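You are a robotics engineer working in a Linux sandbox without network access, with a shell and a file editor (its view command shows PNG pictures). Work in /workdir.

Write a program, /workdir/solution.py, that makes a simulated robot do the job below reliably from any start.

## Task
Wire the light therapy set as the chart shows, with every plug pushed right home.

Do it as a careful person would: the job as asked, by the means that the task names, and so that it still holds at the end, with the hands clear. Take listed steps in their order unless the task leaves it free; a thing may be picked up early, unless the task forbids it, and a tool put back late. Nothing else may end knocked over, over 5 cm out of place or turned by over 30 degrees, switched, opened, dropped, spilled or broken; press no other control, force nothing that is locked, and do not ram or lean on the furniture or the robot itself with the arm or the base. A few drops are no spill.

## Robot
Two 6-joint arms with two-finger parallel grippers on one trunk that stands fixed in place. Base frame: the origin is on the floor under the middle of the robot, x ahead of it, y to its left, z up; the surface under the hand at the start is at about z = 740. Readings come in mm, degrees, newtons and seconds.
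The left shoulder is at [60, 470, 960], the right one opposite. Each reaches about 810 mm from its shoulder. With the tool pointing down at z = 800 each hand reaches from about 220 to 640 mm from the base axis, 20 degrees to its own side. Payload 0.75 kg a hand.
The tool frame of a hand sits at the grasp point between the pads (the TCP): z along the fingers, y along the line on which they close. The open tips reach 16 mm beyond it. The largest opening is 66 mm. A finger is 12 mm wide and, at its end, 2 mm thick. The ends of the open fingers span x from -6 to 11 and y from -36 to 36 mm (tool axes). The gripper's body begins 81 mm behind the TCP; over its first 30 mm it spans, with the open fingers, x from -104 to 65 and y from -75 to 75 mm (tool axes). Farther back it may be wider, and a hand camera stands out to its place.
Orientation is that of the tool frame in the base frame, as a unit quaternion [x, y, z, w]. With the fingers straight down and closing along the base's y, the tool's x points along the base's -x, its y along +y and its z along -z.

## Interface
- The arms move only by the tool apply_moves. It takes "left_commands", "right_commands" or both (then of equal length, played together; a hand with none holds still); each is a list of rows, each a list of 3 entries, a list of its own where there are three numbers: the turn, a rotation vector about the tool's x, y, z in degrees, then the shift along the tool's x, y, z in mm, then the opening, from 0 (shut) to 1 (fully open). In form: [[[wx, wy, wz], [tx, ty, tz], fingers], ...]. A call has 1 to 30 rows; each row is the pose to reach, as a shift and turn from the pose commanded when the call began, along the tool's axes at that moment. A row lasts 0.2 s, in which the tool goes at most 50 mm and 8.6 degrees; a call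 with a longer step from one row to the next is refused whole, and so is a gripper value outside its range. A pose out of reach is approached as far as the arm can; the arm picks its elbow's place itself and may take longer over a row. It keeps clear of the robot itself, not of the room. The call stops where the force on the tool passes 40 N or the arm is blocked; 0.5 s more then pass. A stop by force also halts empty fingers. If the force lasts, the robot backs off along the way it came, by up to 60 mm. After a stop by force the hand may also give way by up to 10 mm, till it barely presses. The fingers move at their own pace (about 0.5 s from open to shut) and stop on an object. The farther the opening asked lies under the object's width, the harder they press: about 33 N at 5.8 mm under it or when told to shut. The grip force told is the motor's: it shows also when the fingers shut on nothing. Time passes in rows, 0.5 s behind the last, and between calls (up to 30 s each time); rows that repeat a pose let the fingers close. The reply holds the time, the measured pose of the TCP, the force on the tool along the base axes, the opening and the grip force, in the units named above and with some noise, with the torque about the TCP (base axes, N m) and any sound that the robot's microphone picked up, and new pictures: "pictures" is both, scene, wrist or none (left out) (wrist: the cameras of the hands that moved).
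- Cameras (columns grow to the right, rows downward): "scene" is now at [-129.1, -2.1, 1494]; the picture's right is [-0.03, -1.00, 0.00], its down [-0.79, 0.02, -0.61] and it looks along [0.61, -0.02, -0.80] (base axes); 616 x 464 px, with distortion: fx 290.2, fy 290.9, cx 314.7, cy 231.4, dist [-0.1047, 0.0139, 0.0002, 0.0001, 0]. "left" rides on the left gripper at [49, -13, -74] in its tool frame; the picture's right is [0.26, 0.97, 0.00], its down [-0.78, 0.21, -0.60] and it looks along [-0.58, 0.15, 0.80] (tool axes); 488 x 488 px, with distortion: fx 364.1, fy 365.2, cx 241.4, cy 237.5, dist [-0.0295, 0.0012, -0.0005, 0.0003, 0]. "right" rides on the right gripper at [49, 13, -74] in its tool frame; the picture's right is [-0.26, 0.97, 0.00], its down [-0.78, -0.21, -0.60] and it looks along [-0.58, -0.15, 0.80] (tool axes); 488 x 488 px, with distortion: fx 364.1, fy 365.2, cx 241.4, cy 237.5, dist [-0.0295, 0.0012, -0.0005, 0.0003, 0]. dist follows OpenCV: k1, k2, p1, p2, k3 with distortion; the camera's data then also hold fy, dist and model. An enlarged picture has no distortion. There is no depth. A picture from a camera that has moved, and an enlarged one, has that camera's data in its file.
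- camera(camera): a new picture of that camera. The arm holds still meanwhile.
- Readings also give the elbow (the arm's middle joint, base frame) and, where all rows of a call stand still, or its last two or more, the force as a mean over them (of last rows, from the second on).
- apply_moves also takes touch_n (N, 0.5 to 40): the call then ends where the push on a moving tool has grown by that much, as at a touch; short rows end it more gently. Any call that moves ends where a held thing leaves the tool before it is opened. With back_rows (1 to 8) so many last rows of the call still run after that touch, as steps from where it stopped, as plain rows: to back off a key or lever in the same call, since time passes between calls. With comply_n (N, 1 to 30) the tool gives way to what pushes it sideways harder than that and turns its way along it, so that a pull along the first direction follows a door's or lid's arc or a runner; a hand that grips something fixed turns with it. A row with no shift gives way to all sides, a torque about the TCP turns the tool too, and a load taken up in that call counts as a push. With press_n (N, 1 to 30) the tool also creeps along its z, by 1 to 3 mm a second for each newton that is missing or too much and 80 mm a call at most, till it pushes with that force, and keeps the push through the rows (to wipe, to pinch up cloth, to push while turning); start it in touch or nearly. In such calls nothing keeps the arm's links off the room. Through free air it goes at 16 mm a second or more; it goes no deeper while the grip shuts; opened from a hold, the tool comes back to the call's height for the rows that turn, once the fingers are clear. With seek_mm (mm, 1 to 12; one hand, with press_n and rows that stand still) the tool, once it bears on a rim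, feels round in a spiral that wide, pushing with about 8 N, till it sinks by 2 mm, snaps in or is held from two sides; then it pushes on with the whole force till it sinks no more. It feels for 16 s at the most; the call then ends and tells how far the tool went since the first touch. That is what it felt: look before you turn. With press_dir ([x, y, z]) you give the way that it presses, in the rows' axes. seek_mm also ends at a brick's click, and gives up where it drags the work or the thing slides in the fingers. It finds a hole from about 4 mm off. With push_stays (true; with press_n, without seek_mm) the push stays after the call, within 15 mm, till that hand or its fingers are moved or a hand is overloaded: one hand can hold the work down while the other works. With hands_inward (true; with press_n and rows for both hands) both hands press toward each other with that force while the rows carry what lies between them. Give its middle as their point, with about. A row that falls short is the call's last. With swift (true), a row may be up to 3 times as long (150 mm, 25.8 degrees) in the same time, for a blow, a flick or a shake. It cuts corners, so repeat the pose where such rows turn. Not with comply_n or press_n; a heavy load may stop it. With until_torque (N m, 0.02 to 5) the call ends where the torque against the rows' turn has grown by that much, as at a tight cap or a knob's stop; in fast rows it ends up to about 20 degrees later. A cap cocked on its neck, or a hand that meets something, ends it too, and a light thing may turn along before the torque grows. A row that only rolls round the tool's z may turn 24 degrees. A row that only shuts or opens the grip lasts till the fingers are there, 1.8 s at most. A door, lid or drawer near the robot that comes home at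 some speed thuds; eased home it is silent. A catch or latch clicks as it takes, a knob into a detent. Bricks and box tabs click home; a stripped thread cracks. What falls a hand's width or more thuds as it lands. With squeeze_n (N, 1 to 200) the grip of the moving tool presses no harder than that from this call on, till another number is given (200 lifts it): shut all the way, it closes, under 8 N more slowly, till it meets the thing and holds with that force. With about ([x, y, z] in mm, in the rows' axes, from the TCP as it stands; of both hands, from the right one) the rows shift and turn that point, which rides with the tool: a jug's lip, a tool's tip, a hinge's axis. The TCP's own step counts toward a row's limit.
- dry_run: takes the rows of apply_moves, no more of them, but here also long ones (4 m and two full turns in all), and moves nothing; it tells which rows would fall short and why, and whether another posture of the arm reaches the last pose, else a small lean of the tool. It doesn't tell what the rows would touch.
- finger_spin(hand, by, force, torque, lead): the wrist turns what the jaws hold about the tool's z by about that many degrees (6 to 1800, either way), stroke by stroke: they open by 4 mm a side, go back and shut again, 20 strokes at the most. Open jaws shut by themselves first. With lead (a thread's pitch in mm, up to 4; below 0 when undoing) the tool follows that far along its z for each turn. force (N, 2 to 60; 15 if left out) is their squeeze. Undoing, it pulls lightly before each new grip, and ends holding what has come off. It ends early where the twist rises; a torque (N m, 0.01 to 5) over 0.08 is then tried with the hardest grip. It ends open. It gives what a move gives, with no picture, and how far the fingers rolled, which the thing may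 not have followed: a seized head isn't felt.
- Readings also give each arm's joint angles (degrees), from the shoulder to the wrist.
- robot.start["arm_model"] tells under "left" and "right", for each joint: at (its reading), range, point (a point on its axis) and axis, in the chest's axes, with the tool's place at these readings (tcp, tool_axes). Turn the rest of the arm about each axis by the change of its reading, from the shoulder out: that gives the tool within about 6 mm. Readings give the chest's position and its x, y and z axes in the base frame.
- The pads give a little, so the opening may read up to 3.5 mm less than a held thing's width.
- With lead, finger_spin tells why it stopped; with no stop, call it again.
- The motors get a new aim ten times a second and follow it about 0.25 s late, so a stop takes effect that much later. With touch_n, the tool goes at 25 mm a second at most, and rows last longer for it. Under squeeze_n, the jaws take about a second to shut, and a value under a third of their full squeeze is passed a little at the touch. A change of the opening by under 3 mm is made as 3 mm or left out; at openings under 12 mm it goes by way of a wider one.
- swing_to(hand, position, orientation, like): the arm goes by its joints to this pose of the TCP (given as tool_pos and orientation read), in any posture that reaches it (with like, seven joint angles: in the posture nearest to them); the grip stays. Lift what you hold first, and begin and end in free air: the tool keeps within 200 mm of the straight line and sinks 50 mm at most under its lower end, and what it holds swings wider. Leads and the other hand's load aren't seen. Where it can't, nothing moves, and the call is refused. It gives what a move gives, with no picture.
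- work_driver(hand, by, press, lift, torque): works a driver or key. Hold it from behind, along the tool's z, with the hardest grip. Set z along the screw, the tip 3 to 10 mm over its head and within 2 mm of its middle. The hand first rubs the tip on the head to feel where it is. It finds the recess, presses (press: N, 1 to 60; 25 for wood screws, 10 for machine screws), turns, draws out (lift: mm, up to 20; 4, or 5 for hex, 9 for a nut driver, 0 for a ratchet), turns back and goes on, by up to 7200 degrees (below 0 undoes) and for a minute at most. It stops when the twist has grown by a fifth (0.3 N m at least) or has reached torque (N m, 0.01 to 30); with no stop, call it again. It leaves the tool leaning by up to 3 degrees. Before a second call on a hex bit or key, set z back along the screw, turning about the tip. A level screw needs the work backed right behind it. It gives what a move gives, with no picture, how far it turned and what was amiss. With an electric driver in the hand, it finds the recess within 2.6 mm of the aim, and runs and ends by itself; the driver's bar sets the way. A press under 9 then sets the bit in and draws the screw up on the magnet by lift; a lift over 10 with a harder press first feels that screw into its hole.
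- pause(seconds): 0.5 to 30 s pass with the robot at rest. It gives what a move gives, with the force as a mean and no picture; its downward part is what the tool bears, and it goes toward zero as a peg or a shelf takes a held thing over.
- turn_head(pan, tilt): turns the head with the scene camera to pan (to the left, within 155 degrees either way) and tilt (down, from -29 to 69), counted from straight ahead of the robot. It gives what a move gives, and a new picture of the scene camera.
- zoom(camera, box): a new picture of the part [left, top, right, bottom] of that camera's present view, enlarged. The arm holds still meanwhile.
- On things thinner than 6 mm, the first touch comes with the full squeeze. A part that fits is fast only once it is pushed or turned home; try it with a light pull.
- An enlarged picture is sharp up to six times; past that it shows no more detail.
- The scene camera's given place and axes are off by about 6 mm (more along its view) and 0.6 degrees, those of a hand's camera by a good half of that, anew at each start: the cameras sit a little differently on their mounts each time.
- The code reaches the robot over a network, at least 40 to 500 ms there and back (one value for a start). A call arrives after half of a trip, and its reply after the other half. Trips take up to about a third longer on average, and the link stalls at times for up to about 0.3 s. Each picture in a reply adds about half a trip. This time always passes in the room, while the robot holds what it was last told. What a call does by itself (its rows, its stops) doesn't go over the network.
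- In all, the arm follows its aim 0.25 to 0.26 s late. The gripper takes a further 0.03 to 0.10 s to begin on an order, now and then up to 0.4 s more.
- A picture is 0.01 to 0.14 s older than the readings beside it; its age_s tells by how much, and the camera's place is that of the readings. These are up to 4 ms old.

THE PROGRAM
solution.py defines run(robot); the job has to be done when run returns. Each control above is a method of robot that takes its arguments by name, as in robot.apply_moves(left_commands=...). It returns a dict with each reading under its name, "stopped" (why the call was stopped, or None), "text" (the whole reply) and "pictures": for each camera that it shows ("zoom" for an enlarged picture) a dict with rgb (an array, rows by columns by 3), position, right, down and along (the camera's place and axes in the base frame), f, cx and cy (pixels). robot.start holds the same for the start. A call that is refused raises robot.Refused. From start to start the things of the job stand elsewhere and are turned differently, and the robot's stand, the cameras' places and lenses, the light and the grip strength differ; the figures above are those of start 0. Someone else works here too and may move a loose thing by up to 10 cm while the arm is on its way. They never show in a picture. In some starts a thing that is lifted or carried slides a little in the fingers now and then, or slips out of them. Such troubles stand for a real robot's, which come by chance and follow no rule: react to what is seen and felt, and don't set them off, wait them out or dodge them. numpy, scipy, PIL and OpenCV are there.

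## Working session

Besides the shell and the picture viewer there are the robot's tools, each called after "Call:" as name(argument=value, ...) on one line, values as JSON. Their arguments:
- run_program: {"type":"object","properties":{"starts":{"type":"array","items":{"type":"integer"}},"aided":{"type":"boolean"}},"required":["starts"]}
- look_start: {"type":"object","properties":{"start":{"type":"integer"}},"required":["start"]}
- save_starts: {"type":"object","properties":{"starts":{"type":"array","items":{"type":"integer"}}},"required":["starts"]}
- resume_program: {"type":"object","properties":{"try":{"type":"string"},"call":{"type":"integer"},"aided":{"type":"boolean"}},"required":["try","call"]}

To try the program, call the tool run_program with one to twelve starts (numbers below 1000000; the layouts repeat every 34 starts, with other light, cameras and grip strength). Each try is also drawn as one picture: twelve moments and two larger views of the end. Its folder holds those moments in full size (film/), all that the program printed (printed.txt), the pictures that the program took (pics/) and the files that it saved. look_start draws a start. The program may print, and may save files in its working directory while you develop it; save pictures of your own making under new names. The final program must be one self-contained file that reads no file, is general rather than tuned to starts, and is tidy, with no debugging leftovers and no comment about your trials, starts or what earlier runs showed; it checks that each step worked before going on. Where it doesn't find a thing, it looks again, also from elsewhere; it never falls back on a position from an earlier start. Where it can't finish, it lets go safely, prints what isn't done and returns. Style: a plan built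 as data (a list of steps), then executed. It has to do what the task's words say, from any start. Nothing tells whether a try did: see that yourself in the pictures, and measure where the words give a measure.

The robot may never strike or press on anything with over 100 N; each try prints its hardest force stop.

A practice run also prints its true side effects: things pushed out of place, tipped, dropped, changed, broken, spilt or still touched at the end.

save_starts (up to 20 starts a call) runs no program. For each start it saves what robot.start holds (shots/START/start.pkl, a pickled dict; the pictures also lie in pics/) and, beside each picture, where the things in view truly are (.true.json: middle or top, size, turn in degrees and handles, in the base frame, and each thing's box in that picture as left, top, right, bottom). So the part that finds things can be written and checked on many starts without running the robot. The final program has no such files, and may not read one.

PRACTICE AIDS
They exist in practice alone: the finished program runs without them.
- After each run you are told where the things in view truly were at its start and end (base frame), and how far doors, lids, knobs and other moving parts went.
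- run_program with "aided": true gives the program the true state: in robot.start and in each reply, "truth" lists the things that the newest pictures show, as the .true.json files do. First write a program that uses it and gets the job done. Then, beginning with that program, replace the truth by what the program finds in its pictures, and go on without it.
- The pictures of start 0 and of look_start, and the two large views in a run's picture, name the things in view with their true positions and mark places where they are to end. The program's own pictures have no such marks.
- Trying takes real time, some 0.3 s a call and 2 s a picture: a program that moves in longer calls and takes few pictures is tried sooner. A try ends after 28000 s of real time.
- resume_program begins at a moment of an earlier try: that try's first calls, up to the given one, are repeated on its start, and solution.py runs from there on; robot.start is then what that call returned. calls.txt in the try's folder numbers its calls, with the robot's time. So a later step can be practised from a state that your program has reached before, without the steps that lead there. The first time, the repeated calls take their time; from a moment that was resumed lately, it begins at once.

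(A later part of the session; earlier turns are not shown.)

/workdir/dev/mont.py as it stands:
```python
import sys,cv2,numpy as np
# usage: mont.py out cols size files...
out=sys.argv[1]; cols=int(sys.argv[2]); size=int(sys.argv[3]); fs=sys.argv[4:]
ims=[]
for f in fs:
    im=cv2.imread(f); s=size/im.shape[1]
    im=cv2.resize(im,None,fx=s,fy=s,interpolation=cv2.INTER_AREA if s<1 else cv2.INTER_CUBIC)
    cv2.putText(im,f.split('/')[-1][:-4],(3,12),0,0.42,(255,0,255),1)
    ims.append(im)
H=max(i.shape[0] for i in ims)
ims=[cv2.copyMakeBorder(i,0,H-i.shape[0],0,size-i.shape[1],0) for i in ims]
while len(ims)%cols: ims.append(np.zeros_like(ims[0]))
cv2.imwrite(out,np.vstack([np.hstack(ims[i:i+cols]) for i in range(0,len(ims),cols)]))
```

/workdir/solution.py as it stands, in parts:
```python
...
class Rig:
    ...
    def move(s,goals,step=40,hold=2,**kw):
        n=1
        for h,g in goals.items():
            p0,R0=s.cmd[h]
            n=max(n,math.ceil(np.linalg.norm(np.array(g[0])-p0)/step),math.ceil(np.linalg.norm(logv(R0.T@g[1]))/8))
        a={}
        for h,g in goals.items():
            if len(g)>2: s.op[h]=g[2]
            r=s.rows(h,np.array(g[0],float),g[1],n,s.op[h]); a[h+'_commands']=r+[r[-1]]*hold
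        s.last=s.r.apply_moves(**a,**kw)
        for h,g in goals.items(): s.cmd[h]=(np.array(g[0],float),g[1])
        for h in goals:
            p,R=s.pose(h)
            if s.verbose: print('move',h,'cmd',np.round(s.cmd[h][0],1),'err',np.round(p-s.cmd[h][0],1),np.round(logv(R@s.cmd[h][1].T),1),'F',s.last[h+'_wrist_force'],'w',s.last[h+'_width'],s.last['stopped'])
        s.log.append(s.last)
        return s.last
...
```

```bash
cd /workdir && mkdir -p src && cat > src/a_geom.py <<'E'
import math

import cv2
import numpy as np
from scipy.optimize import least_squares
from scipy.spatial.transform import Rotation

# ---------------------------------------------------------------- geometry

UP = np.array([0.0, 0.0, 1.0])


def unit(v):
    v = np.asarray(v, float)
    return v / (np.linalg.norm(v, axis=-1, keepdims=True) + 1e-12)


def norm(v):
    return float(np.linalg.norm(v))


def turn(degrees):
    """Rotation matrix of a rotation vector."""
    return cv2.Rodrigues(np.radians(np.asarray(degrees, float)))[0]


def turn_of(matrix):
    return np.degrees(Rotation.from_matrix(matrix).as_rotvec())


def wrap(degrees):
    return (degrees + 180.0) % 360.0 - 180.0


def heading(v):
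    return math.degrees(math.atan2(v[1], v[0]))


class Pose:
    """A rigid frame: rotation R and origin p."""

    def __init__(self, R=None, p=(0, 0, 0)):
        self.R = np.eye(3) if R is None else np.asarray(R, float)
        self.p = np.asarray(p, float)

    @staticmethod
    def level(p, yaw):
        return Pose(turn([0, 0, yaw]), p)

    @staticmethod
    def small(x):
        """The frame with shift x[:3] and rotation vector x[3:]."""
        return Pose(turn(x[3:]), x[:3])

    def __mul__(self, other):
        return Pose(self.R @ other.R, self.R @ other.p + self.p)

    def __call__(self, points):
        return np.asarray(points, float) @ self.R.T + self.p

    def inverse(self):
        return Pose(self.R.T, -self.R.T @ self.p)

    def vector(self):
        return np.r_[self.p, turn_of(self.R)]

    def moved(self, shift):
        """Shifted along the base axes."""
        return Pose(self.R, self.p + shift)

    def ahead(self, x, y=0.0, z=0.0):
        """Shifted along its own axes."""
        return Pose(self.R, self([x, y, z]))

    def toward(self, other, part):
        return Pose(self.R @ turn(turn_of(self.R.T @ other.R) * part), self.p + (other.p - self.p) * part)

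    @property
    def yaw(self):
        return heading(self.R[:, 0])


def hand_frame(pitch, roll=0.0):
    """Tool axes in a frame whose x is the way a plug points: fingers down, swung forward by
    pitch and rolled about the plug, with the camera behind."""
    return Pose(turn([roll, 0, 0]) @ turn([0, -pitch, 0]) @ np.diag([-1.0, 1.0, -1.0]))


E
cat > src/b_arm.py <<'E'
# ---------------------------------------------------------------- arms

SIDE = {"left": 1, "right": -1}
UPPER_ARM, FOREARM, HAND = np.array([60.0, 0.0, 300.0]), 300.0, 200.0
FULL_OPENING = 66.0
# How far a joint's command has to lead it (degrees) before it moves down or up.
LEAD_DOWN = np.array([-0.28, -1.15, -0.50, -0.18, -0.30, -0.45])
LEAD_UP = np.array([0.20, 0.42, 0.70, 0.18, 0.10, 0.45])


def shoulder(side):
    return np.array([60.0, 470.0 * side, 960.0])


def forward(side, q):
    R = turn([0, 0, -side * q[0]]) @ turn([0, q[1], 0])
    p = shoulder(side) + R @ UPPER_ARM
    R = R @ turn([0, q[2], 0])
    p = p + R[:, 2] * FOREARM
    R = R @ turn([0, 0, -side * q[3]]) @ turn([0, q[4], 0])
    return Pose(R @ turn([0, 0, -side * q[5]]), p + R[:, 2] * HAND)


def inverse(side, pose, near=None):
    """Elbow-up joint angles for a tool pose; the wrist as close to `near` as it can be."""
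    w = pose.p - pose.R[:, 2] * HAND - shoulder(side)
    upper, crank = norm(UPPER_ARM), math.atan2(UPPER_ARM[0], UPPER_ARM[2])
    bend = math.acos(np.clip((w @ w - upper ** 2 - FOREARM ** 2) / (2 * upper * FOREARM), -1, 1))
    lean = math.atan2(math.hypot(w[0], w[1]), w[2])
    lean -= math.atan2(FOREARM * math.sin(bend), upper + FOREARM * math.cos(bend))
    arm = np.array([-side * heading(w), math.degrees(lean - crank), math.degrees(bend + crank)])
    M = (turn([0, 0, heading(w)]) @ turn([0, arm[1] + arm[2], 0])).T @ pose.R
    wrist = np.array([-side * heading(M[:, 2]), math.degrees(math.acos(np.clip(M[2, 2], -1, 1))),
                      -side * heading([-M[2, 0], M[2, 1]])])
    if near is not None:
        flipped = wrap(wrist * [1, -1, 1] + [180, 0, 180])
        wrist = min(wrist, flipped, key=lambda v: norm(wrap(v - near[3:])))
    return np.r_[arm, wrist]


class Arm:
    """One arm: its calibrated kinematics, and moves that allow for the joints' friction."""

    def __init__(self, link, name):
        self.link, self.name, self.side = link, name, SIDE[name]
        self.offsets = np.zeros(6)
        self.mount = np.zeros(6)
        self.opening = FULL_OPENING
        self.aim = self.joints()
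        self.lens = self.reading().inverse() * View(link.last["pictures"][name]).camera

    def value(self, key):
        return self.link.last[f"{self.name}_{key}"]

    def reading(self):
        return Pose(Rotation.from_quat(self.value("orientation")).as_matrix(), self.value("tool_pos"))

    def joints(self, reading=None):
        return inverse(self.side, reading or self.reading(), np.delete(self.value("joint angles"), 2))

    def pose(self):
        """Where the tool truly is."""
        return forward(self.side, self.joints() + self.offsets)

    def solve(self, pose, near=None):
        """The joint readings at which the tool truly has this pose."""
        near = self.aim if near is None else near
        return inverse(self.side, pose, near + self.offsets) - self.offsets

    def camera(self, tool, mount=None):
        return tool * Pose.small(self.mount if mount is None else mount) * self.lens

    def view(self, picture):
        """The picture with the camera put where it truly is."""
        view = View(picture)
        view.joints = self.joints(view.camera * self.lens.inverse())
        view.tool = forward(self.side, view.joints + self.offsets)
        view.camera = self.camera(view.tool)
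        return view

    def look(self):
        return self.view(self.link.call("camera", camera=self.name)["pictures"][self.name])

    def zoom(self, box):
        return self.view(self.link.call("zoom", camera=self.name, box=box)["pictures"]["zoom"])

    def send(self, aims, **options):
        """Play joint aims as rows, one call."""
        start = forward(self.side, self.aim).inverse()
        rows = []
        for q in aims:
            step = (start * forward(self.side, q)).vector()
            rows.append([step[3:].tolist(), step[:3].tolist(), self.opening / FULL_OPENING])
        self.aim = aims[-1]
        return self.link.call("apply_moves", **{f"{self.name}_commands": rows}, **options)

    def lead(self, start, goal, lead):
        """The lead that makes each joint go from start to goal; one that is there keeps its own."""
        way = goal - start
        return np.where(way > 0.04, LEAD_UP, np.where(way < -0.04, LEAD_DOWN, lead))

    def path(self, pose, step):
        """Joint aims along the straight line to a pose."""
        here, q = self.pose(), self.joints()
        count = max(1, math.ceil(norm(pose.p - here.p) / step), math.ceil(norm(turn_of(here.R.T @ pose.R)) / 6.5))
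        lead, aims = self.aim - q, []
        for k in range(1, count + 1):
            goal = self.solve(here.toward(pose, k / count), q)
            lead = self.lead(q, goal, lead)
            aims.append(goal + lead)
            q = goal
        return aims

    def go(self, pose, step=35.0, **options):
        aims = self.path(pose, step)
        aims.append(aims[-1])
        while len(aims) > 30:
            self.send(aims[:28])
            aims = aims[28:]
        return self.send(aims, **options)

    def settle(self, pose, within=0.7, tries=5):
        """Nudge the joints until the tool is at the pose."""
        goal = self.solve(pose)
        for _ in range(tries):
            if norm(self.pose().p - pose.p) < within:
                break
            q = self.joints()
            miss, lead = goal - q, self.aim - q
            slack = (LEAD_UP - LEAD_DOWN) * 0.15
            lead = np.where(miss > 0.04, np.maximum(lead, LEAD_UP - slack),
                            np.where(miss < -0.04, np.minimum(lead, LEAD_DOWN + slack), lead))
            self.send([goal + lead] * 2)
            trace("   settle", self.pose().p - pose.p, goal - self.joints(), self.aim - self.joints())

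    def grip(self, opening, **options):
        self.opening = opening
        return self.send([self.aim] * 3, **options)


class Link:
    """The robot, with its latest readings."""

    def __init__(self, robot):
        self.robot, self.last = robot, robot.start

    def call(self, name, **arguments):
        reply = getattr(self.robot, name)(**arguments)
        record(name, arguments, reply)
        if "left_tool_pos" in reply:
            self.last = reply
        return reply


E
cat > src/c_view.py <<'E'
# ---------------------------------------------------------------- pictures and edge models

class View:
    """A picture with its camera."""

    def __init__(self, picture):
        self.image = picture["rgb"].astype(np.float32)
        u, _, vt = np.linalg.svd(np.array([picture["right"], picture["down"], picture["along"]], float).T)
        self.camera = Pose(u @ vt, picture["position"])
        self.f = np.array([picture["f"], picture.get("fy", picture["f"])])
        self.centre = np.array([picture["cx"], picture["cy"]])
        self.dist = np.array(picture.get("dist", np.zeros(5)), float)
        self.size = np.array(self.image.shape[1::-1])

    def project(self, points):
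        local = (np.asarray(points, float) - self.camera.p) @ self.camera.R
        x = local[..., :2] / np.maximum(local[..., 2:], 1e-3)
        r2 = np.minimum((x * x).sum(-1, keepdims=True), 3.0)
        k1, k2, p1, p2 = self.dist[:4]
        x = x * (1 + k1 * r2 + k2 * r2 * r2 + 2 * (x @ [p2, p1])[..., None]) + r2 * [p2, p1]
        return x * self.f + self.centre

    def ray(self, pixels):
        pixels = np.asarray(pixels, float)
        x = ((pixels - self.centre) / self.f).reshape(-1, 1, 2)
        x = cv2.undistortPoints(x, np.eye(3), self.dist).reshape(-1, 2)
        return unit(np.c_[x, np.ones(len(x))] @ self.camera.R.T).reshape(pixels.shape[:-1] + (3,))

    def on_level(self, pixels, z):
        ray = self.ray(pixels)
        return self.camera.p + ray * ((z - self.camera.p[2]) / np.minimum(ray[..., 2:], -1e-3))

    def shows(self, pixels, margin=2):
        return ((pixels > margin) & (pixels < self.size - 1 - margin)).all(-1)

    def sample(self, pixels, image=None):
        pixels = pixels.astype(np.float32)
        return cv2.remap(self.image if image is None else image, pixels[..., 0], pixels[..., 1],
                         cv2.INTER_LINEAR, borderMode=cv2.BORDER_REPLICATE)


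E
cat > dev/trace.py <<'E'
import pickle, time
np.set_printoptions(suppress=True, linewidth=220, precision=2)
_LOG = open("trace.txt", "w"); _N = [0]
def trace(*a):
    print(*[np.round(x, 2) if isinstance(x, (float, np.floating)) else x for x in a], file=_LOG, flush=True)
def record(name, arguments, reply):
    _N[0] += 1
    r = dict(reply); r["pictures"] = {k: {a: b for a, b in p.items() if a != "rgb"} for k, p in reply.get("pictures", {}).items()}
    for k, p in reply.get("pictures", {}).items():
        cv2.imwrite(f"v{_N[0]:04d}_{k}.jpg", p["rgb"][..., ::-1], [cv2.IMWRITE_JPEG_QUALITY, 97])
    with open("calls.pkl", "ab") as f: pickle.dump((_N[0], name, arguments, r), f)
    skip = ("clock", "left_", "right_", "chest", "head", "left joints", "right joints")
    extra = [l for l in reply["text"].split("\n") if not l.startswith(skip) and "times; it has" not in l and l]
    if extra or reply["stopped"]: trace(f"  #{_N[0]} {name}", reply["stopped"], extra)
E
cat > dev/exp1.py <<'E'
import sys
def circle(y,z,r,inner,outer,step=2.0):
    n=max(10,int(2*np.pi*r/step)); a=np.arange(n)*2*np.pi/n
    t=np.c_[np.zeros(n),-np.sin(a),np.cos(a)]; N=np.c_[np.zeros(n),np.cos(a),np.sin(a)]
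    return np.c_[np.array([0,y,z])+r*N,t,N,np.tile(unit(np.subtract(outer,inner)),(n,1))]
def line(a,b,N,inner,outer,step=3.0):
    a=np.array(a,float);b=np.array(b,float); n=max(2,int(np.linalg.norm(b-a)/step)); k=(np.arange(n)+.5)/n
    return np.c_[a+k[:,None]*(b-a),np.tile(np.r_[unit(b-a),N,unit(np.subtract(outer,inner))],(n,1))]
def rect(y0,y1,z0,z1,inner,outer):
    return np.vstack([line([0,y0,z0],[0,y1,z0],[0,0,-1],inner,outer),line([0,y0,z1],[0,y1,z1],[0,0,1],inner,outer),
      line([0,y0,z0],[0,y0,z1],[0,-1,0],inner,outer),line([0,y1,z0],[0,y1,z1],[0,1,0],inner,outer)])
WHITE=np.array([190,190,190.]); COL=dict(black=(20,28,22),blue=(20,90,170),yellow=(190,165,20),red=(165,35,20),purple=(110,85,160))
EC=np.vstack([circle(y*52,26,10.6,COL[c],WHITE) for y,c in zip((1.5,.5,-.5,-1.5),('black','blue','yellow','red'))]+[rect(-104.3,104.3,56.2,75.3,COL['purple'],WHITE)])
def proj_edges(v,E,T):
    X=T(E[:,:3]); u=v.project(X); d=v.project(X+.2*E[:,3:6]@T.R.T)-u; o=v.project(X+.2*E[:,6:9]@T.R.T)-u
    n=unit(np.c_[-d[:,1],d[:,0]]); n*=np.sign((n*o).sum(1))[:,None]
    return X,u,n
def coarse(v,E,T,rad,blur=2.):
    X,u,n=proj_edges(v,E,T)
    im=cv2.GaussianBlur(v.image,(0,0),blur); gx=cv2.Sobel(im,-1,1,0)/8; gy=cv2.Sobel(im,-1,0,1)/8
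    mag=np.sqrt((gx*gx+gy*gy).sum(2,keepdims=True))+3; G=np.dstack([gx/mag,gy/mag])
    G=np.pad(G,((2*rad,2*rad),(2*rad,2*rad),(0,0))); S=np.zeros((2*rad+1,)*2,np.float32)
    for (a,b),nn,c in zip(np.round(u).astype(int),n,E[:,9:12]):
        if not v.shows(np.array([a,b]),-rad+1): continue
        S+=G[b+rad:b+3*rad+1,a+rad:a+3*rad+1]@np.r_[nn[0]*c,nn[1]*c].astype(np.float32)
    j,i=np.unravel_index(S.argmax(),S.shape); m=u[v.shows(u)].mean(0)
    Q=turn(np.degrees(np.cross(v.ray(m),v.ray(m+[i-rad,j-rad]))))
    return Pose(Q@T.R,Q@(T.p-v.camera.p)+v.camera.p)
def fit(v,E,T,radii=(8,5,4,3,3,2,2,2),prior=(10,5)):
    T0=T
    for rad in radii:
        X,u,n=proj_edges(v,E,T); s=np.arange(-rad-2,rad+2.1,.5)
        P=v.sample(u[:,None]+s[None,:,None]*n[:,None])
        D=cv2.GaussianBlur(P,(0,1),1.2); D=D[:,2:]-D[:,:-2]; s=s[1:-1]
        g=(D*E[:,None,9:12]).sum(2); g=g*np.clip(g/(np.linalg.norm(D,axis=2)+1e-6),0,1)**4
        k=(g*np.exp(-.5*(s/rad)**2))[:,1:-1].argmax(1)+1; i=np.arange(len(k))
        a,b,c=g[i,k-1],g[i,k],g[i,k+1]
        off=s[k]+.5*np.clip(.5*(a-c)/np.minimum(a-2*b+c,-1e-6),-1,1)
        w=np.clip((b-4)/10,0,1)*v.shows(u)
        J=np.zeros((len(X),6))
        for j in range(6): J[:,j]=((v.project((T*Pose.small(np.eye(6)[j]*.1))(E[:,:3]))-u)*n).sum(1)/.1
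        x=np.zeros(6); Wp=np.diag([1/prior[0]**2]*3+[1/prior[1]**2]*3); dev=(T0.inverse()*T).vector()
        for it in range(6):
            r=off-J@x; ww=w/(1+(r/max(.4,rad/6))**2)**2 if it else w/(1+(r/rad)**2)
            H=J.T@(J*ww[:,None])+Wp; x=np.linalg.solve(H,J.T@(ww*off)-Wp@dev)
        T=T*Pose.small(x)
    r=off-J@x; ok=(abs(r)<1)&(w>.3)
    return T,ok,H
def calibrate(arm,ctrl):
    s=arm.side; D=[]
    for (x,y,z,yaw,pitch,roll) in [(-150,40,150,0,20,0),(-150,150,100,-55,30,0),(-130,110,80,-30,40,0),(-130,20,80,0,30,-20),(-90,26,45,0,30,0),(-130,20,80,0,30,20),(-120,60,80,0,15,0),(-140,40,90,0,45,0)]:
        arm.go(Pose.level(ctrl([x,y*s,z]),ctrl.yaw+yaw*s)*hand_frame(pitch,roll*s))
        v=arm.look(); T,ok,H=fit(v,EC,coarse(v,EC,ctrl,50))
        D.append((v.joints,v.camera.inverse()*T))
        def res(x):
            return np.r_[np.ravel([(ctrl.inverse()*arm.camera(forward(s,q+x[:6]),x[6:])*rel).vector()*[1,1,1,3,2,3] for q,rel in D]),x[:6]/3,x[6:9]/3,x[9:]/.4]
        o=least_squares(res,np.r_[arm.offsets,arm.mount]); arm.offsets,arm.mount=o.x[:6],o.x[6:]
        trace('cal',ok.sum(),(ctrl.inverse()*T).vector(),o.x,o.cost)
def state(arm,tag,ref=None):
    P=arm.pose()
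    trace(f'#{_N[0]}',tag,'p',P.p if ref is None else (P.p-ref.p),'rot',turn_of(P.R@ref.R.T) if ref else '','lead',arm.aim-arm.joints(),'F',arm.value('wrist_force'),'w',arm.value('width'),arm.value('finger_force'))
def truth(r,*names):
    for t in r.get('truth',[]):
        if any(n in t['name'] for n in names): trace('    truth',t['name'],t['centre'],t.get('yaw'),t.get('tilt'))
E
cat > dev/run1.py <<'E'
def run(robot):
    link=Link(robot); L,R=Arm(link,'left'),Arm(link,'right')
    for a in (L,R): a.go(Pose(p=[250,380*a.side,1050])*hand_frame(0))
    ctrl=Pose.level([530,0,740],0)
    calibrate(L,ctrl)
    pickle.dump((L.offsets,L.mount),open('cal.pkl','wb'))
    # black plug: middle (419,51), total 48: tip at y=27, body 37..65
    plug=Pose.level([419,37,756.5],-90)
    G=plug.ahead(-16)*hand_frame(30); G=G.ahead(0,0,-9)
    L.go(G.moved([0,0,80])); L.grip(34)
    L.go(G.ahead(0,0,-40)); L.settle(G.ahead(0,0,-40)); state(L,'above',G.ahead(0,0,-40)); L.look()
    L.go(G.ahead(0,0,-6),step=10); L.settle(G.ahead(0,0,-6)); state(L,'near',G); L.look()
    for d in (-4,-2,0,1,2):
        L.go(G.ahead(0,0,d)); state(L,f'down {d}',G)
    L.look()
    L.grip(0); state(L,'shut',G); truth(link.last,'black plug'); L.look(); inhand=L.pose().inverse()*plug
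    L.go(G.moved([0,0,50]),step=15); state(L,'lifted'); L.look(); truth(link.last,'black plug'); L.zoom([164,110,324,270])
    sock=ctrl.ahead(0,78,26)
    def at(d): return sock.ahead(-d)*inhand.inverse()
    L.go(at(60).moved([0,0,30])); L.look()
    for d in (40,25,14):
        L.go(at(d),step=8); L.settle(at(d)); state(L,f'at {d}',at(d)); truth(link.last,'black plug'); L.look(); L.zoom([164,110,324,270])
    ax=L.pose().R.T@sock.R[:,0]
    r=L.send([L.aim]*5,press_n=8,press_dir=ax.tolist()); state(L,'press8',at(0)); truth(link.last,'black plug','control'); L.zoom([164,110,324,270])
    r=L.send([L.aim]*5,press_n=20,press_dir=ax.tolist(),seek_mm=4); state(L,'seek',at(0)); truth(link.last,'black plug','control'); L.zoom([164,110,324,270])
    L.grip(30); state(L,'open',at(0)); L.look()
    L.go(at(0).ahead(0,0,-50)); state(L,'back',at(0).ahead(0,0,-50));truth(link.last,'black plug','control'); L.look()
E
cat src/a_geom.py src/b_arm.py src/c_view.py dev/trace.py dev/exp1.py dev/run1.py > solution.py
```

```text
(no output)
```

Call:
run_program(starts=[12], aided=true)

```text
start 12: the program ran to its end; ended at 91 s after 71 calls; force stops 0; side effects: none; picture: runs/008_start12/film.png
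truly, at the start (base frame, mm): red lead middle [314.0, 183.0, 752.0]; red plug middle [294.0, 39.0, 756.0], turned -55.0 degrees; red plug middle [335.0, 40.0, 756.0], turned -5.0 degrees; yellow lead middle [316.0, -204.0, 752.0]; yellow plug middle [294.0, -69.0, 756.0], turned -174.0 degrees; yellow plug middle [336.0, -68.0, 756.0], turned -166.0 degrees; black lead middle [398.0, 184.0, 752.0]; black plug middle [377.0, 50.0, 756.0], turned -30.0 degrees; black plug middle [419.0, 51.0, 756.0], turned -92.0 degrees; blue lead middle [400.0, -204.0, 752.0]; blue plug middle [378.0, -60.0, 756.0], turned -5.0 degrees; blue plug middle [420.0, -60.0, 756.0], turned -172.0 degrees; lead board middle [357.0, -10.0, 744.0], turned -90.0 degrees; blue light panel middle [560.0, 218.0, 813.0], turned -71.0 degrees; red light panel middle [567.0, -214.0, 813.0], turned -91.0 degrees; light controller middle [590.0, 0.0, 782.0], turned -90.0 degrees
truly, at the end (base frame, mm): red lead middle [319.0, 183.0, 752.0]; red plug middle [298.0, 39.0, 757.0], turned -26.0 degrees; red plug middle [340.0, 39.0, 757.0], turned -12.0 degrees; yellow lead middle [318.0, -205.0, 752.0]; yellow plug middle [297.0, -69.0, 756.0], turned -171.0 degrees; yellow plug middle [339.0, -69.0, 756.0], turned -162.0 degrees; black lead middle [395.0, 167.0, 751.0]; black plug middle [380.0, 29.0, 757.0], turned 4.0 degrees; black plug middle [503.0, 61.0, 748.0], turned 87.0 degrees; blue lead middle [402.0, -205.0, 752.0]; blue plug middle [381.0, -61.0, 756.0], turned -8.0 degrees; blue plug middle [423.0, -61.0, 756.0], turned -168.0 degrees; light controller middle [595.0, 1.0, 782.0], turned -92.0 degrees; lead board middle [360.0, -11.0, 744.0], turned -90.0 degrees; blue light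 panel middle [560.0, 218.0, 813.0], turned -71.0 degrees; red light panel middle [567.0, -214.0, 813.0], turned -91.0 degrees
```

```bash
cd /workdir/runs/008_start12 && cut -c1-230 trace.txt; ls v*
```

```text
  #4 camera None ['taken']
cal 163 [11.07 -3.75 14.88  1.62 -3.34 -1.83] [-0.88 -0.02  0.77  3.68 -0.48 -0.11 -0.03  0.31  0.05  0.06  0.07  0.  ] 0.91
  #6 camera None ['taken']
cal 282 [-0.36 -3.68 -1.35  0.31  0.29  0.08] [-1.24 -0.18  1.08  3.96 -0.73 -0.66  1.29 -0.72 -0.72  0.1  -0.11  0.01] 1.79
  #8 camera None ['taken']
cal 189 [-5.66 -1.83 -1.12 -0.14 -1.16 -0.68] [-1.57 -0.24  0.79  4.37 -0.29 -1.1   1.59 -2.01 -0.12  0.19  0.13  0.02] 7.23
  #10 camera None ['taken']
cal 208 [-0.31  0.6   0.17 -0.01  0.2   0.19] [-1.59 -0.28  0.79  4.34 -0.29 -1.14  1.93 -2.04  0.28  0.2   0.15  0.02] 7.53
  #12 camera None ['taken']
cal 180 [-0.34  0.01  0.85 -0.04  0.4  -0.14] [-1.61 -0.22  0.75  4.33 -0.28 -1.14  2.16 -2.23  0.21  0.2   0.08  0.02] 8.16
  #14 camera None ['taken']
cal 193 [ 0.08 -0.95  0.69 -0.05 -0.33 -0.14] [-1.64 -0.28  0.77  4.38 -0.27 -1.21  2.37 -2.38  0.54  0.19  0.11  0.02] 8.9
  #16 camera None ['taken']
cal 145 [0.4  0.08 0.36 0.09 0.22 0.47] [-1.64 -0.34  0.82  4.4  -0.28 -1.28  2.47 -2.27  0.89  0.19  0.09  0.02] 9.95
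  #18 camera None ['taken']
cal 205 [ 0.54  0.28 -0.13  0.   -0.48 -0.16] [-1.63 -0.31  0.79  4.41 -0.28 -1.26  2.3  -2.24  0.64  0.18  0.13  0.02] 10.61
#21 above p [-0.55  0.11 -0.4 ] rot [ 0.19  0.05 -0.07] lead [-0.35  0.4   0.73  0.48 -0.39 -0.71] F [0.8, -1.5, 2.3] w 34.0 0.0
  #22 camera None ['taken']
   settle [-0.44 -1.06 -1.33] [-0.12 -0.2   0.05 -0.24  0.22  0.26] [-0.33 -1.11  0.57  0.25 -0.26 -0.25]
   settle [-0.68 -0.28 -1.33] [-0.08 -0.13 -0.06 -0.14  0.15  0.13] [-0.41 -1.25  0.51 -0.27  0.19  0.44]
   settle [0.9  0.48 0.43] [ 0.17 -0.14  0.47  0.41 -0.7  -0.43] [-0.24 -1.39  0.15  0.14 -0.5   0.01]
   settle [ 3.02 -0.45  2.24] [ 0.1   0.14  0.16  0.04  0.33 -0.13] [ 0.23 -1.24  0.68  0.18 -0.18 -0.44]
   settle [-0.95 -0.63  1.12] [-0.03  0.15 -0.13 -0.42 -0.09  0.46] [ 0.2   0.33  0.55 -0.24 -0.05  0.02]
#28 near p [-0.95  2.37  6.32] rot [-0.24  0.04 -0.2 ] lead [ 0.2   0.33  0.55 -0.24 -0.05  0.02] F [1.7, -0.7, 2.1] w 34.0 0.1
  #29 camera None ['taken']
#30 down -4 p [0.82 2.38 3.54] rot [ 0.02 -0.05  0.33] lead [ 0.24  0.45 -0.54 -0.09 -0.11  0.15] F [-5.8, 6.0, 3.2] w 34.0 0.0
#31 down -2 p [0.32 0.97 1.98] rot [-0.14  0.05  0.14] lead [ 0.25  0.43 -0.52 -0.06  0.13 -0.35] F [-6.7, 6.0, 2.9] w 34.0 0.1
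#32 down 0 p [ 2.3  -0.65  2.21] rot [-0.17  0.09  0.19] lead [ 0.36  0.4   0.01 -0.03 -0.71  0.07] F [-7.2, 8.1, 4.5] w 34.0 0.2
#33 down 1 p [ 3.22 -1.29  2.08] rot [-0.46 -0.15  0.62] lead [ 0.38  0.56  0.94 -0.14 -0.17 -0.63] F [5.8, -1.7, 8.6] w 34.0 0.5
#34 down 2 p [ 2.93 -1.42  2.19] rot [-0.48 -0.27  0.22] lead [ 0.43  0.72  0.85 -0.52  0.07 -0.2 ] F [-2.1, 3.2, 6.6] w 33.8 0.2
  #35 camera None ['taken']
#36 shut p [-1.41 -3.01  2.33] rot [-0.33  0.07 -0.46] lead [ 0.07  0.81  0.77 -0.38 -0.41 -0.21] F [-2.4, 2.1, 9.8] w 13.5 32.7
    truth black plug [382.0, 49.0, 756.0] -30.0 90
    truth black plug [418.0, 49.0, 756.0] -2.0 90
  #37 camera None ['taken']
#38 lifted p [419.82  56.25 815.26] rot  lead [-0.34 -1.34  0.18  0.39 -0.43 -0.14] F [0.9, -0.1, -6.3] w 13.5 32.9
  #39 camera None ['taken']
    truth black plug [381.0, 49.0, 757.0] -3.0 90
    truth black plug [420.0, 51.0, 805.0] 2.0 90
  #42 camera None ['taken']
   settle [-0.49 -0.82 -2.91] [ 0.09 -0.26 -0.   -0.47  0.56  0.68] [-0.25 -1.18  0.52 -0.34 -0.01  0.17]
   settle [-0.57  3.1  -2.27] [ 0.06 -0.17 -0.06 -0.02 -0.56  0.19] [ 0.19 -1.35  0.45 -0.37 -0.52  0.5 ]
   settle [ 1.11 -0.88  1.27] [ 0.1   0.1   0.05 -0.06  0.32  0.08] [ 0.29 -1.25 -0.27 -0.43 -0.21  0.59]
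   settle [0.5  1.11 1.15] [ 0.12  0.21 -0.17 -0.05 -0.01 -0.07] [ 0.4   0.4   0.35 -0.48  0.03  0.51]
   settle [-0.52 -0.15 -0.92] [-0.17 -0.23  0.22  0.27 -0.41 -0.  ] [ 0.24  0.17 -0.1  -0.21 -0.37 -0.32]
#48 at 40 p [-0.52 -0.15 -0.92] rot [ 0.48 -0.08 -0.12] lead [ 0.24  0.17 -0.1  -0.21 -0.37 -0.32] F [-5.9, 9.4, 3.3] w 13.5 33.4
    truth black plug [380.0, 40.0, 757.0] 6.0 90
    truth black plug [479.0, 77.0, 766.0] 82.0 91
  #49 camera None ['taken']
   settle [0.81 0.69 0.13] [ 0.12  0.    0.04 -0.1   0.   -0.08] [ 0.25  0.5  -0.62 -0.24  0.1   0.23]
   settle [ 0.62 -0.11 -0.29] [ 0.03 -0.15  0.24 -0.06 -0.12  0.09] [ 0.29  0.36 -0.38 -0.31 -0.02 -0.22]
#53 at 25 p [ 0.62 -0.11 -0.29] rot [0.04 0.01 0.05] lead [ 0.29  0.36 -0.38 -0.31 -0.02 -0.22] F [-3.9, 5.8, 3.5] w 13.5 32.8
    truth black plug [380.0, 39.0, 757.0] 9.0 90
    truth black plug [495.0, 77.0, 766.0] 83.0 91
  #54 camera None ['taken']
   settle [0.96 0.82 0.  ] [ 0.15 -0.15  0.42 -0.49 -0.46  0.34] [ 0.28 -1.07 -0.06 -0.81 -0.38  0.65]
   settle [0.91 0.34 0.06] [ 0.04 -0.12  0.22  0.13 -0.21  0.04] [ 0.31 -1.19  0.74 -0.67 -0.58  0.7 ]
   settle [-1.25 -0.86 -1.12] [-0.04 -0.08  0.06 -0.56  0.03 -0.12] [ 0.27 -1.27  0.81 -0.44 -0.55  0.57]
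   settle [-1.99 -0.02 -2.33] [-0.09 -0.12 -0.14 -0.32  0.02  0.57] [ 0.19 -1.39  0.67 -0.76 -0.54  0.25]
   settle [ 0.66 -1.06  0.6 ] [-0.02  0.08 -0.17  0.43  0.54 -0.  ] [-0.23 -1.31 -0.49 -0.33 -0.    0.31]
#61 at 14 p [ 0.66 -1.06  0.6 ] rot [-0.13 -0.37 -0.51] lead [-0.23 -1.31 -0.49 -0.33 -0.    0.31] F [0.5, -1.3, -4.6] w 13.5 32.7
    truth black plug [380.0, 37.0, 757.0] 13.0 90
    truth black plug [506.0, 76.0, 767.0] 79.0 91
  #62 camera None ['taken']
#64 press8 p [-13.06 -10.35   8.24] rot [-0.97  0.16 -0.84] lead [-0.51 -1.42  1.65 -2.72 -1.14  2.46] F [-19.0, 15.3, 1.7] w 13.5 32.6
    truth black plug [380.0, 30.0, 757.0] 17.0 90
    truth black plug [506.0, 66.0, 775.0] 83.0 90
    truth light controller [590.0, 0.0, 782.0] -90.0 0
  #66 apply_moves stopped in row 5 (left hand): it sank and bears again, or is held from two sides; the commanded pose is now the measured one ['the left tool went since the first touch: [7.2, -3.5, 4.0]', 'stopped in row 5 (left 
#66 seek p [ -5.97 -13.83  12.22] rot [-1.33  0.71 -3.82] lead [ 0.44 -1.62  3.13 -5.63 -0.36  8.29] F [2.6, -3.8, 0.7] w 13.5 32.9
    truth black plug [380.0, 29.0, 757.0] 18.0 90
    truth black plug [513.0, 62.0, 779.0] 87.0 90
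    truth light controller [595.0, 1.0, 782.0] -92.0 0
#68 open p [ -5.52 -13.94  12.1 ] rot [-1.42  0.45 -3.84] lead [ 0.43 -1.61  2.98 -5.24 -0.05  7.92] F [4.7, -4.5, 0.0] w 30.5 0.1
  #69 camera None ['taken']
#70 back p [ 0.56 -7.15 -6.19] rot [ 0.43  2.62 -4.11] lead [ 0.85 -2.58  3.11 -5.24  0.05  8.7 ] F [9.4, -10.2, -3.7] w 30.5 0.1
    truth black plug [380.0, 29.0, 757.0] 4.0 90
    truth black plug [503.0, 61.0, 748.0] 87.0 86
    truth light controller [595.0, 1.0, 782.0] -92.0 0
  #71 camera None ['taken']
v0004_left.jpg
v0006_left.jpg
v0008_left.jpg
v0010_left.jpg
v0012_left.jpg
v0014_left.jpg
v0016_left.jpg
v0018_left.jpg
v0022_left.jpg
v0029_left.jpg
v0035_left.jpg
v0037_left.jpg
v0039_left.jpg
v0040_zoom.jpg
v0042_left.jpg
v0049_left.jpg
v0050_zoom.jpg
v0054_left.jpg
v0055_zoom.jpg
v0062_left.jpg
v0063_zoom.jpg
v0065_zoom.jpg
v0067_zoom.jpg
v0069_left.jpg
v0071_left.jpg
```

```bash
cd /workdir/runs/008_start12 && python3 ../../dev/mont.py ../../dev/m.png 5 380 v0022* v0035* v0039* v0040* v0042* v0050* v0055* v0063* v0065* v0067*; grep -a "#66 apply" trace.txt | cut -c200-
```

```text
4.0]', 'stopped in row 5 (left hand): it sank and bears again, or is held from two sides; the commanded pose is now the measured one']
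```

View /workdir/dev/m.png

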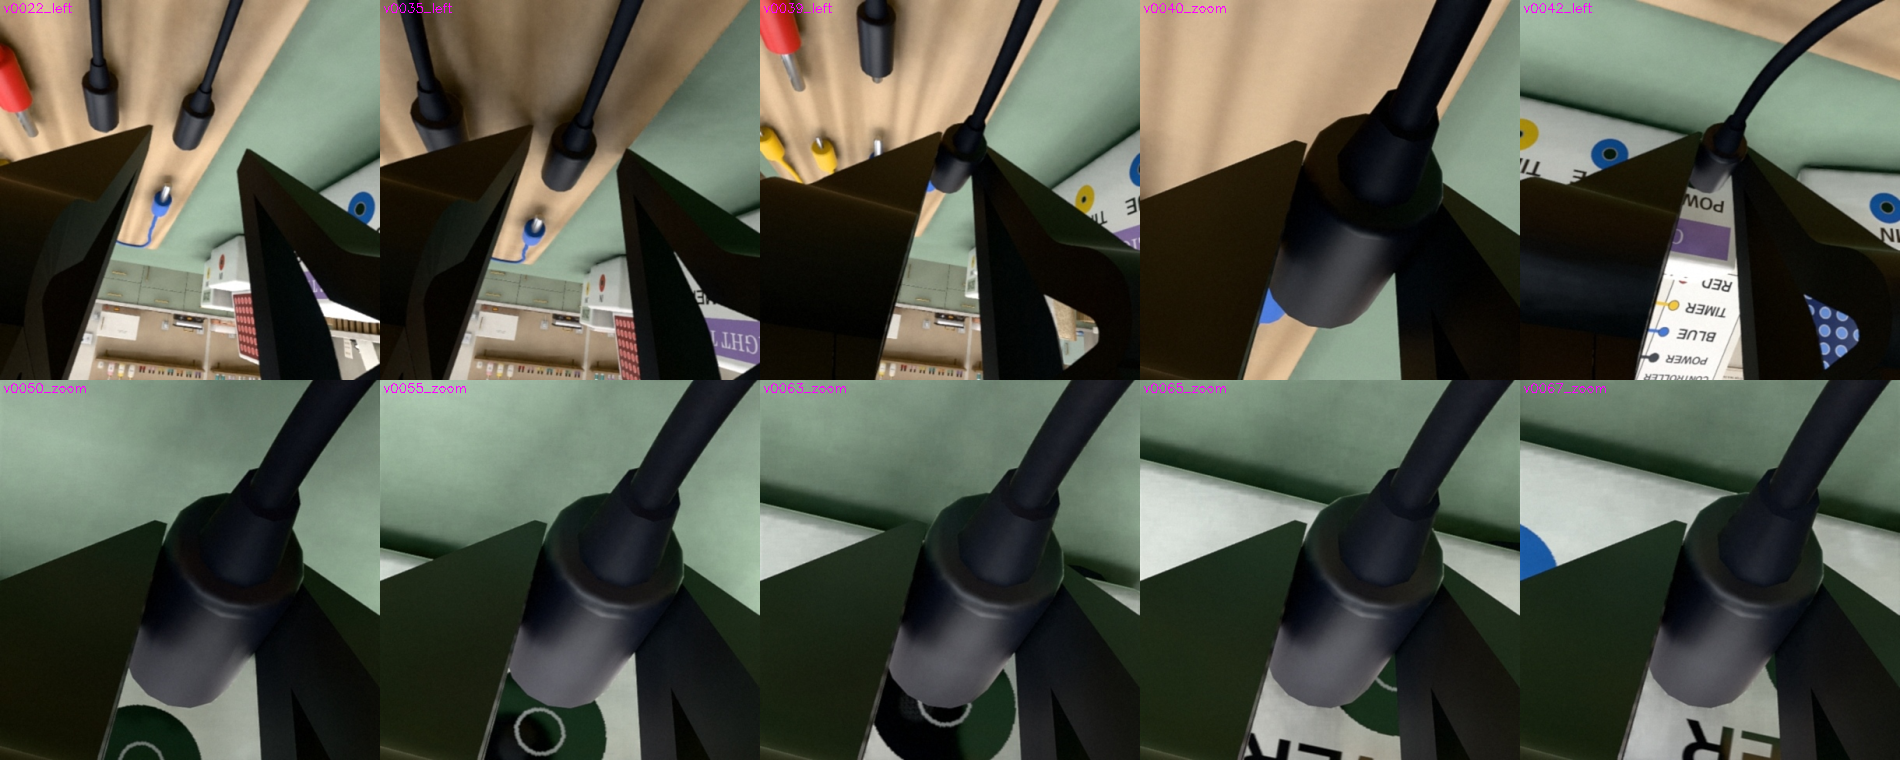

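```bash
cd /workdir
cat > dev/run2.py <<'E'
def run(robot):
    link=Link(robot); L,R=Arm(link,'left'),Arm(link,'right')
    for a in (L,R): a.go(Pose(p=[250,380*a.side,1050])*hand_frame(0))
    out=[]
    for a,P in ((L,Pose(p=[480,75,850])*hand_frame(30)),(R,Pose(p=[470,-300,860])*hand_frame(15))):
        a.go(P); q0=a.aim.copy()
        amp=np.array([.6,1.5,1.2,1,1,1])
        seq=list(np.arange(0,1.01,.1))+list(np.arange(1,-1.01,-.1))+list(np.arange(-1,1.01,.25))+[0,1,-1,.5,-.5,0,0]
        for k in seq:
            a.send([q0+amp*k]*2); out.append((a.name,a.aim.copy(),a.joints(),np.delete(a.value('joint angles'),2),a.value('wrist_force'),a.value('wrist_torque')))
        # decaying dither
        for k,n in ((.5,8),(-.5,8),(.3,12),(0,12),(.6,12),(-.2,20),(.4,20)):
            q=q0+amp*k
            a.send([q+amp*(1-i/n)*(-1)**(i//2) for i in range(n)]+[q]*2); trace('dither',n,a.aim-a.joints())
    pickle.dump(out,open('steps.pkl','wb'))
E
cat src/a_geom.py src/b_arm.py src/c_view.py dev/trace.py dev/exp1.py dev/run2.py > solution.py
```

```text
(no output)
```

Call:
run_program(starts=[12,46])

```text
start 12: the program crashed; ended at 59 s after 47 calls; force stops 0; side effects: none; picture: runs/009_start12/film.png
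truly, at the start (base frame, mm): red lead middle [314.0, 183.0, 752.0]; red plug middle [294.0, 39.0, 756.0], turned -55.0 degrees; red plug middle [335.0, 40.0, 756.0], turned -5.0 degrees; yellow lead middle [316.0, -204.0, 752.0]; yellow plug middle [294.0, -69.0, 756.0], turned -174.0 degrees; yellow plug middle [336.0, -68.0, 756.0], turned -166.0 degrees; black lead middle [398.0, 184.0, 752.0]; black plug middle [377.0, 50.0, 756.0], turned -30.0 degrees; black plug middle [419.0, 51.0, 756.0], turned -92.0 degrees; blue lead middle [400.0, -204.0, 752.0]; blue plug middle [378.0, -60.0, 756.0], turned -5.0 degrees; blue plug middle [420.0, -60.0, 756.0], turned -172.0 degrees; lead board middle [357.0, -10.0, 744.0], turned -90.0 degrees; blue light panel middle [560.0, 218.0, 813.0], turned -71.0 degrees; red light panel middle [567.0, -214.0, 813.0], turned -91.0 degrees; light controller middle [590.0, 0.0, 782.0], turned -90.0 degrees
truly, at the end (base frame, mm): red lead middle [314.0, 183.0, 752.0]; red plug middle [294.0, 39.0, 756.0], turned -55.0 degrees; red plug middle [335.0, 40.0, 756.0], turned -5.0 degrees; yellow lead middle [316.0, -204.0, 752.0]; yellow plug middle [294.0, -69.0, 756.0], turned -174.0 degrees; yellow plug middle [336.0, -68.0, 756.0], turned -166.0 degrees; black lead middle [398.0, 184.0, 752.0]; black plug middle [377.0, 50.0, 756.0], turned -30.0 degrees; black plug middle [419.0, 51.0, 756.0], turned -92.0 degrees; blue lead middle [400.0, -204.0, 752.0]; blue plug middle [378.0, -60.0, 756.0], turned -5.0 degrees; blue plug middle [420.0, -60.0, 756.0], turned -172.0 degrees; light controller middle [590.0, 0.0, 782.0], turned -90.0 degrees; blue light panel middle [560.0, 218.0, 813.0], turned -71.0 degrees; lead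 board middle [357.0, -10.0, 744.0], turned -90.0 degrees; power pack middle [563.0, 379.0, 771.0], turned -70.0 degrees
Traceback (most recent call last):
  File "solution.py", line 371, in run
    a.send([q0+amp*k]*2); out.append((a.name,a.aim.copy(),a.joints(),np.delete(a.value('joint angles'),2),a.value('wrist_force'),a.value('wrist_torque')))
    ~~~~~~^^^^^^^^^^^^^^
  File "solution.py", line 183, in send
    return self.link.call("apply_moves", **{f"{self.name}_commands": rows}, **options)
           ~~~~~~~~~~~~~~^^^^^^^^^^^^^^^^^^^^^^^^^^^^^^^^^^^^^^^^^^^^^^^^^^^^^^^^^^^^^
  File "solution.py", line 236, in call
    reply = getattr(self.robot, name)(**arguments)
Refused: row 1 steps farther than a row can; nothing moved

start 46: the program crashed; ended at 57 s after 47 calls; force stops 0; side effects: none; picture: runs/009_start46/film.png
truly, at the start (base frame, mm): red lead middle [314.0, 183.0, 752.0]; red plug middle [294.0, 39.0, 756.0], turned -55.0 degrees; red plug middle [335.0, 39.0, 756.0], turned -5.0 degrees; yellow lead middle [316.0, -205.0, 752.0]; yellow plug middle [294.0, -69.0, 756.0], turned -174.0 degrees; yellow plug middle [336.0, -69.0, 756.0], turned -166.0 degrees; black lead middle [398.0, 184.0, 752.0]; black plug middle [377.0, 50.0, 756.0], turned -30.0 degrees; black plug middle [419.0, 50.0, 756.0], turned -92.0 degrees; blue lead middle [400.0, -204.0, 752.0]; blue plug middle [378.0, -60.0, 756.0], turned -5.0 degrees; blue plug middle [420.0, -60.0, 756.0], turned -172.0 degrees; lead board middle [357.0, -10.0, 744.0], turned -90.0 degrees; red light panel middle [567.0, -215.0, 813.0], turned -91.0 degrees; blue light panel middle [560.0, 218.0, 813.0], turned -71.0 degrees; light controller middle [590.0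, 0.0, 782.0], turned -90.0 degrees
truly, at the end (base frame, mm): red lead middle [314.0, 183.0, 752.0]; red plug middle [294.0, 39.0, 756.0], turned -55.0 degrees; red plug middle [335.0, 39.0, 756.0], turned -5.0 degrees; yellow lead middle [316.0, -205.0, 752.0]; yellow plug middle [294.0, -69.0, 756.0], turned -174.0 degrees; yellow plug middle [336.0, -69.0, 756.0], turned -166.0 degrees; black lead middle [398.0, 184.0, 752.0]; black plug middle [377.0, 50.0, 756.0], turned -30.0 degrees; black plug middle [419.0, 50.0, 756.0], turned -92.0 degrees; blue lead middle [400.0, -204.0, 752.0]; blue plug middle [378.0, -60.0, 756.0], turned -5.0 degrees; blue plug middle [420.0, -60.0, 756.0], turned -172.0 degrees; light controller middle [590.0, 0.0, 782.0], turned -90.0 degrees; blue light panel middle [560.0, 218.0, 813.0], turned -71.0 degrees; lead board middle [357.0, -10.0, 744.0], turned -90.0 degrees; power pack middle [564.0, 379.0, 771.0], turned -70.0 degrees
Traceback (most recent call last):
  File "solution.py", line 371, in run
    a.send([q0+amp*k]*2); out.append((a.name,a.aim.copy(),a.joints(),np.delete(a.value('joint angles'),2),a.value('wrist_force'),a.value('wrist_torque')))
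    ~~~~~~^^^^^^^^^^^^^^
  File "solution.py", line 183, in send
    return self.link.call("apply_moves", **{f"{self.name}_commands": rows}, **options)
           ~~~~~~~~~~~~~~^^^^^^^^^^^^^^^^^^^^^^^^^^^^^^^^^^^^^^^^^^^^^^^^^^^^^^^^^^^^^
  File "solution.py", line 236, in call
    reply = getattr(self.robot, name)(**arguments)
Refused: row 1 steps farther than a row can; nothing moved
```

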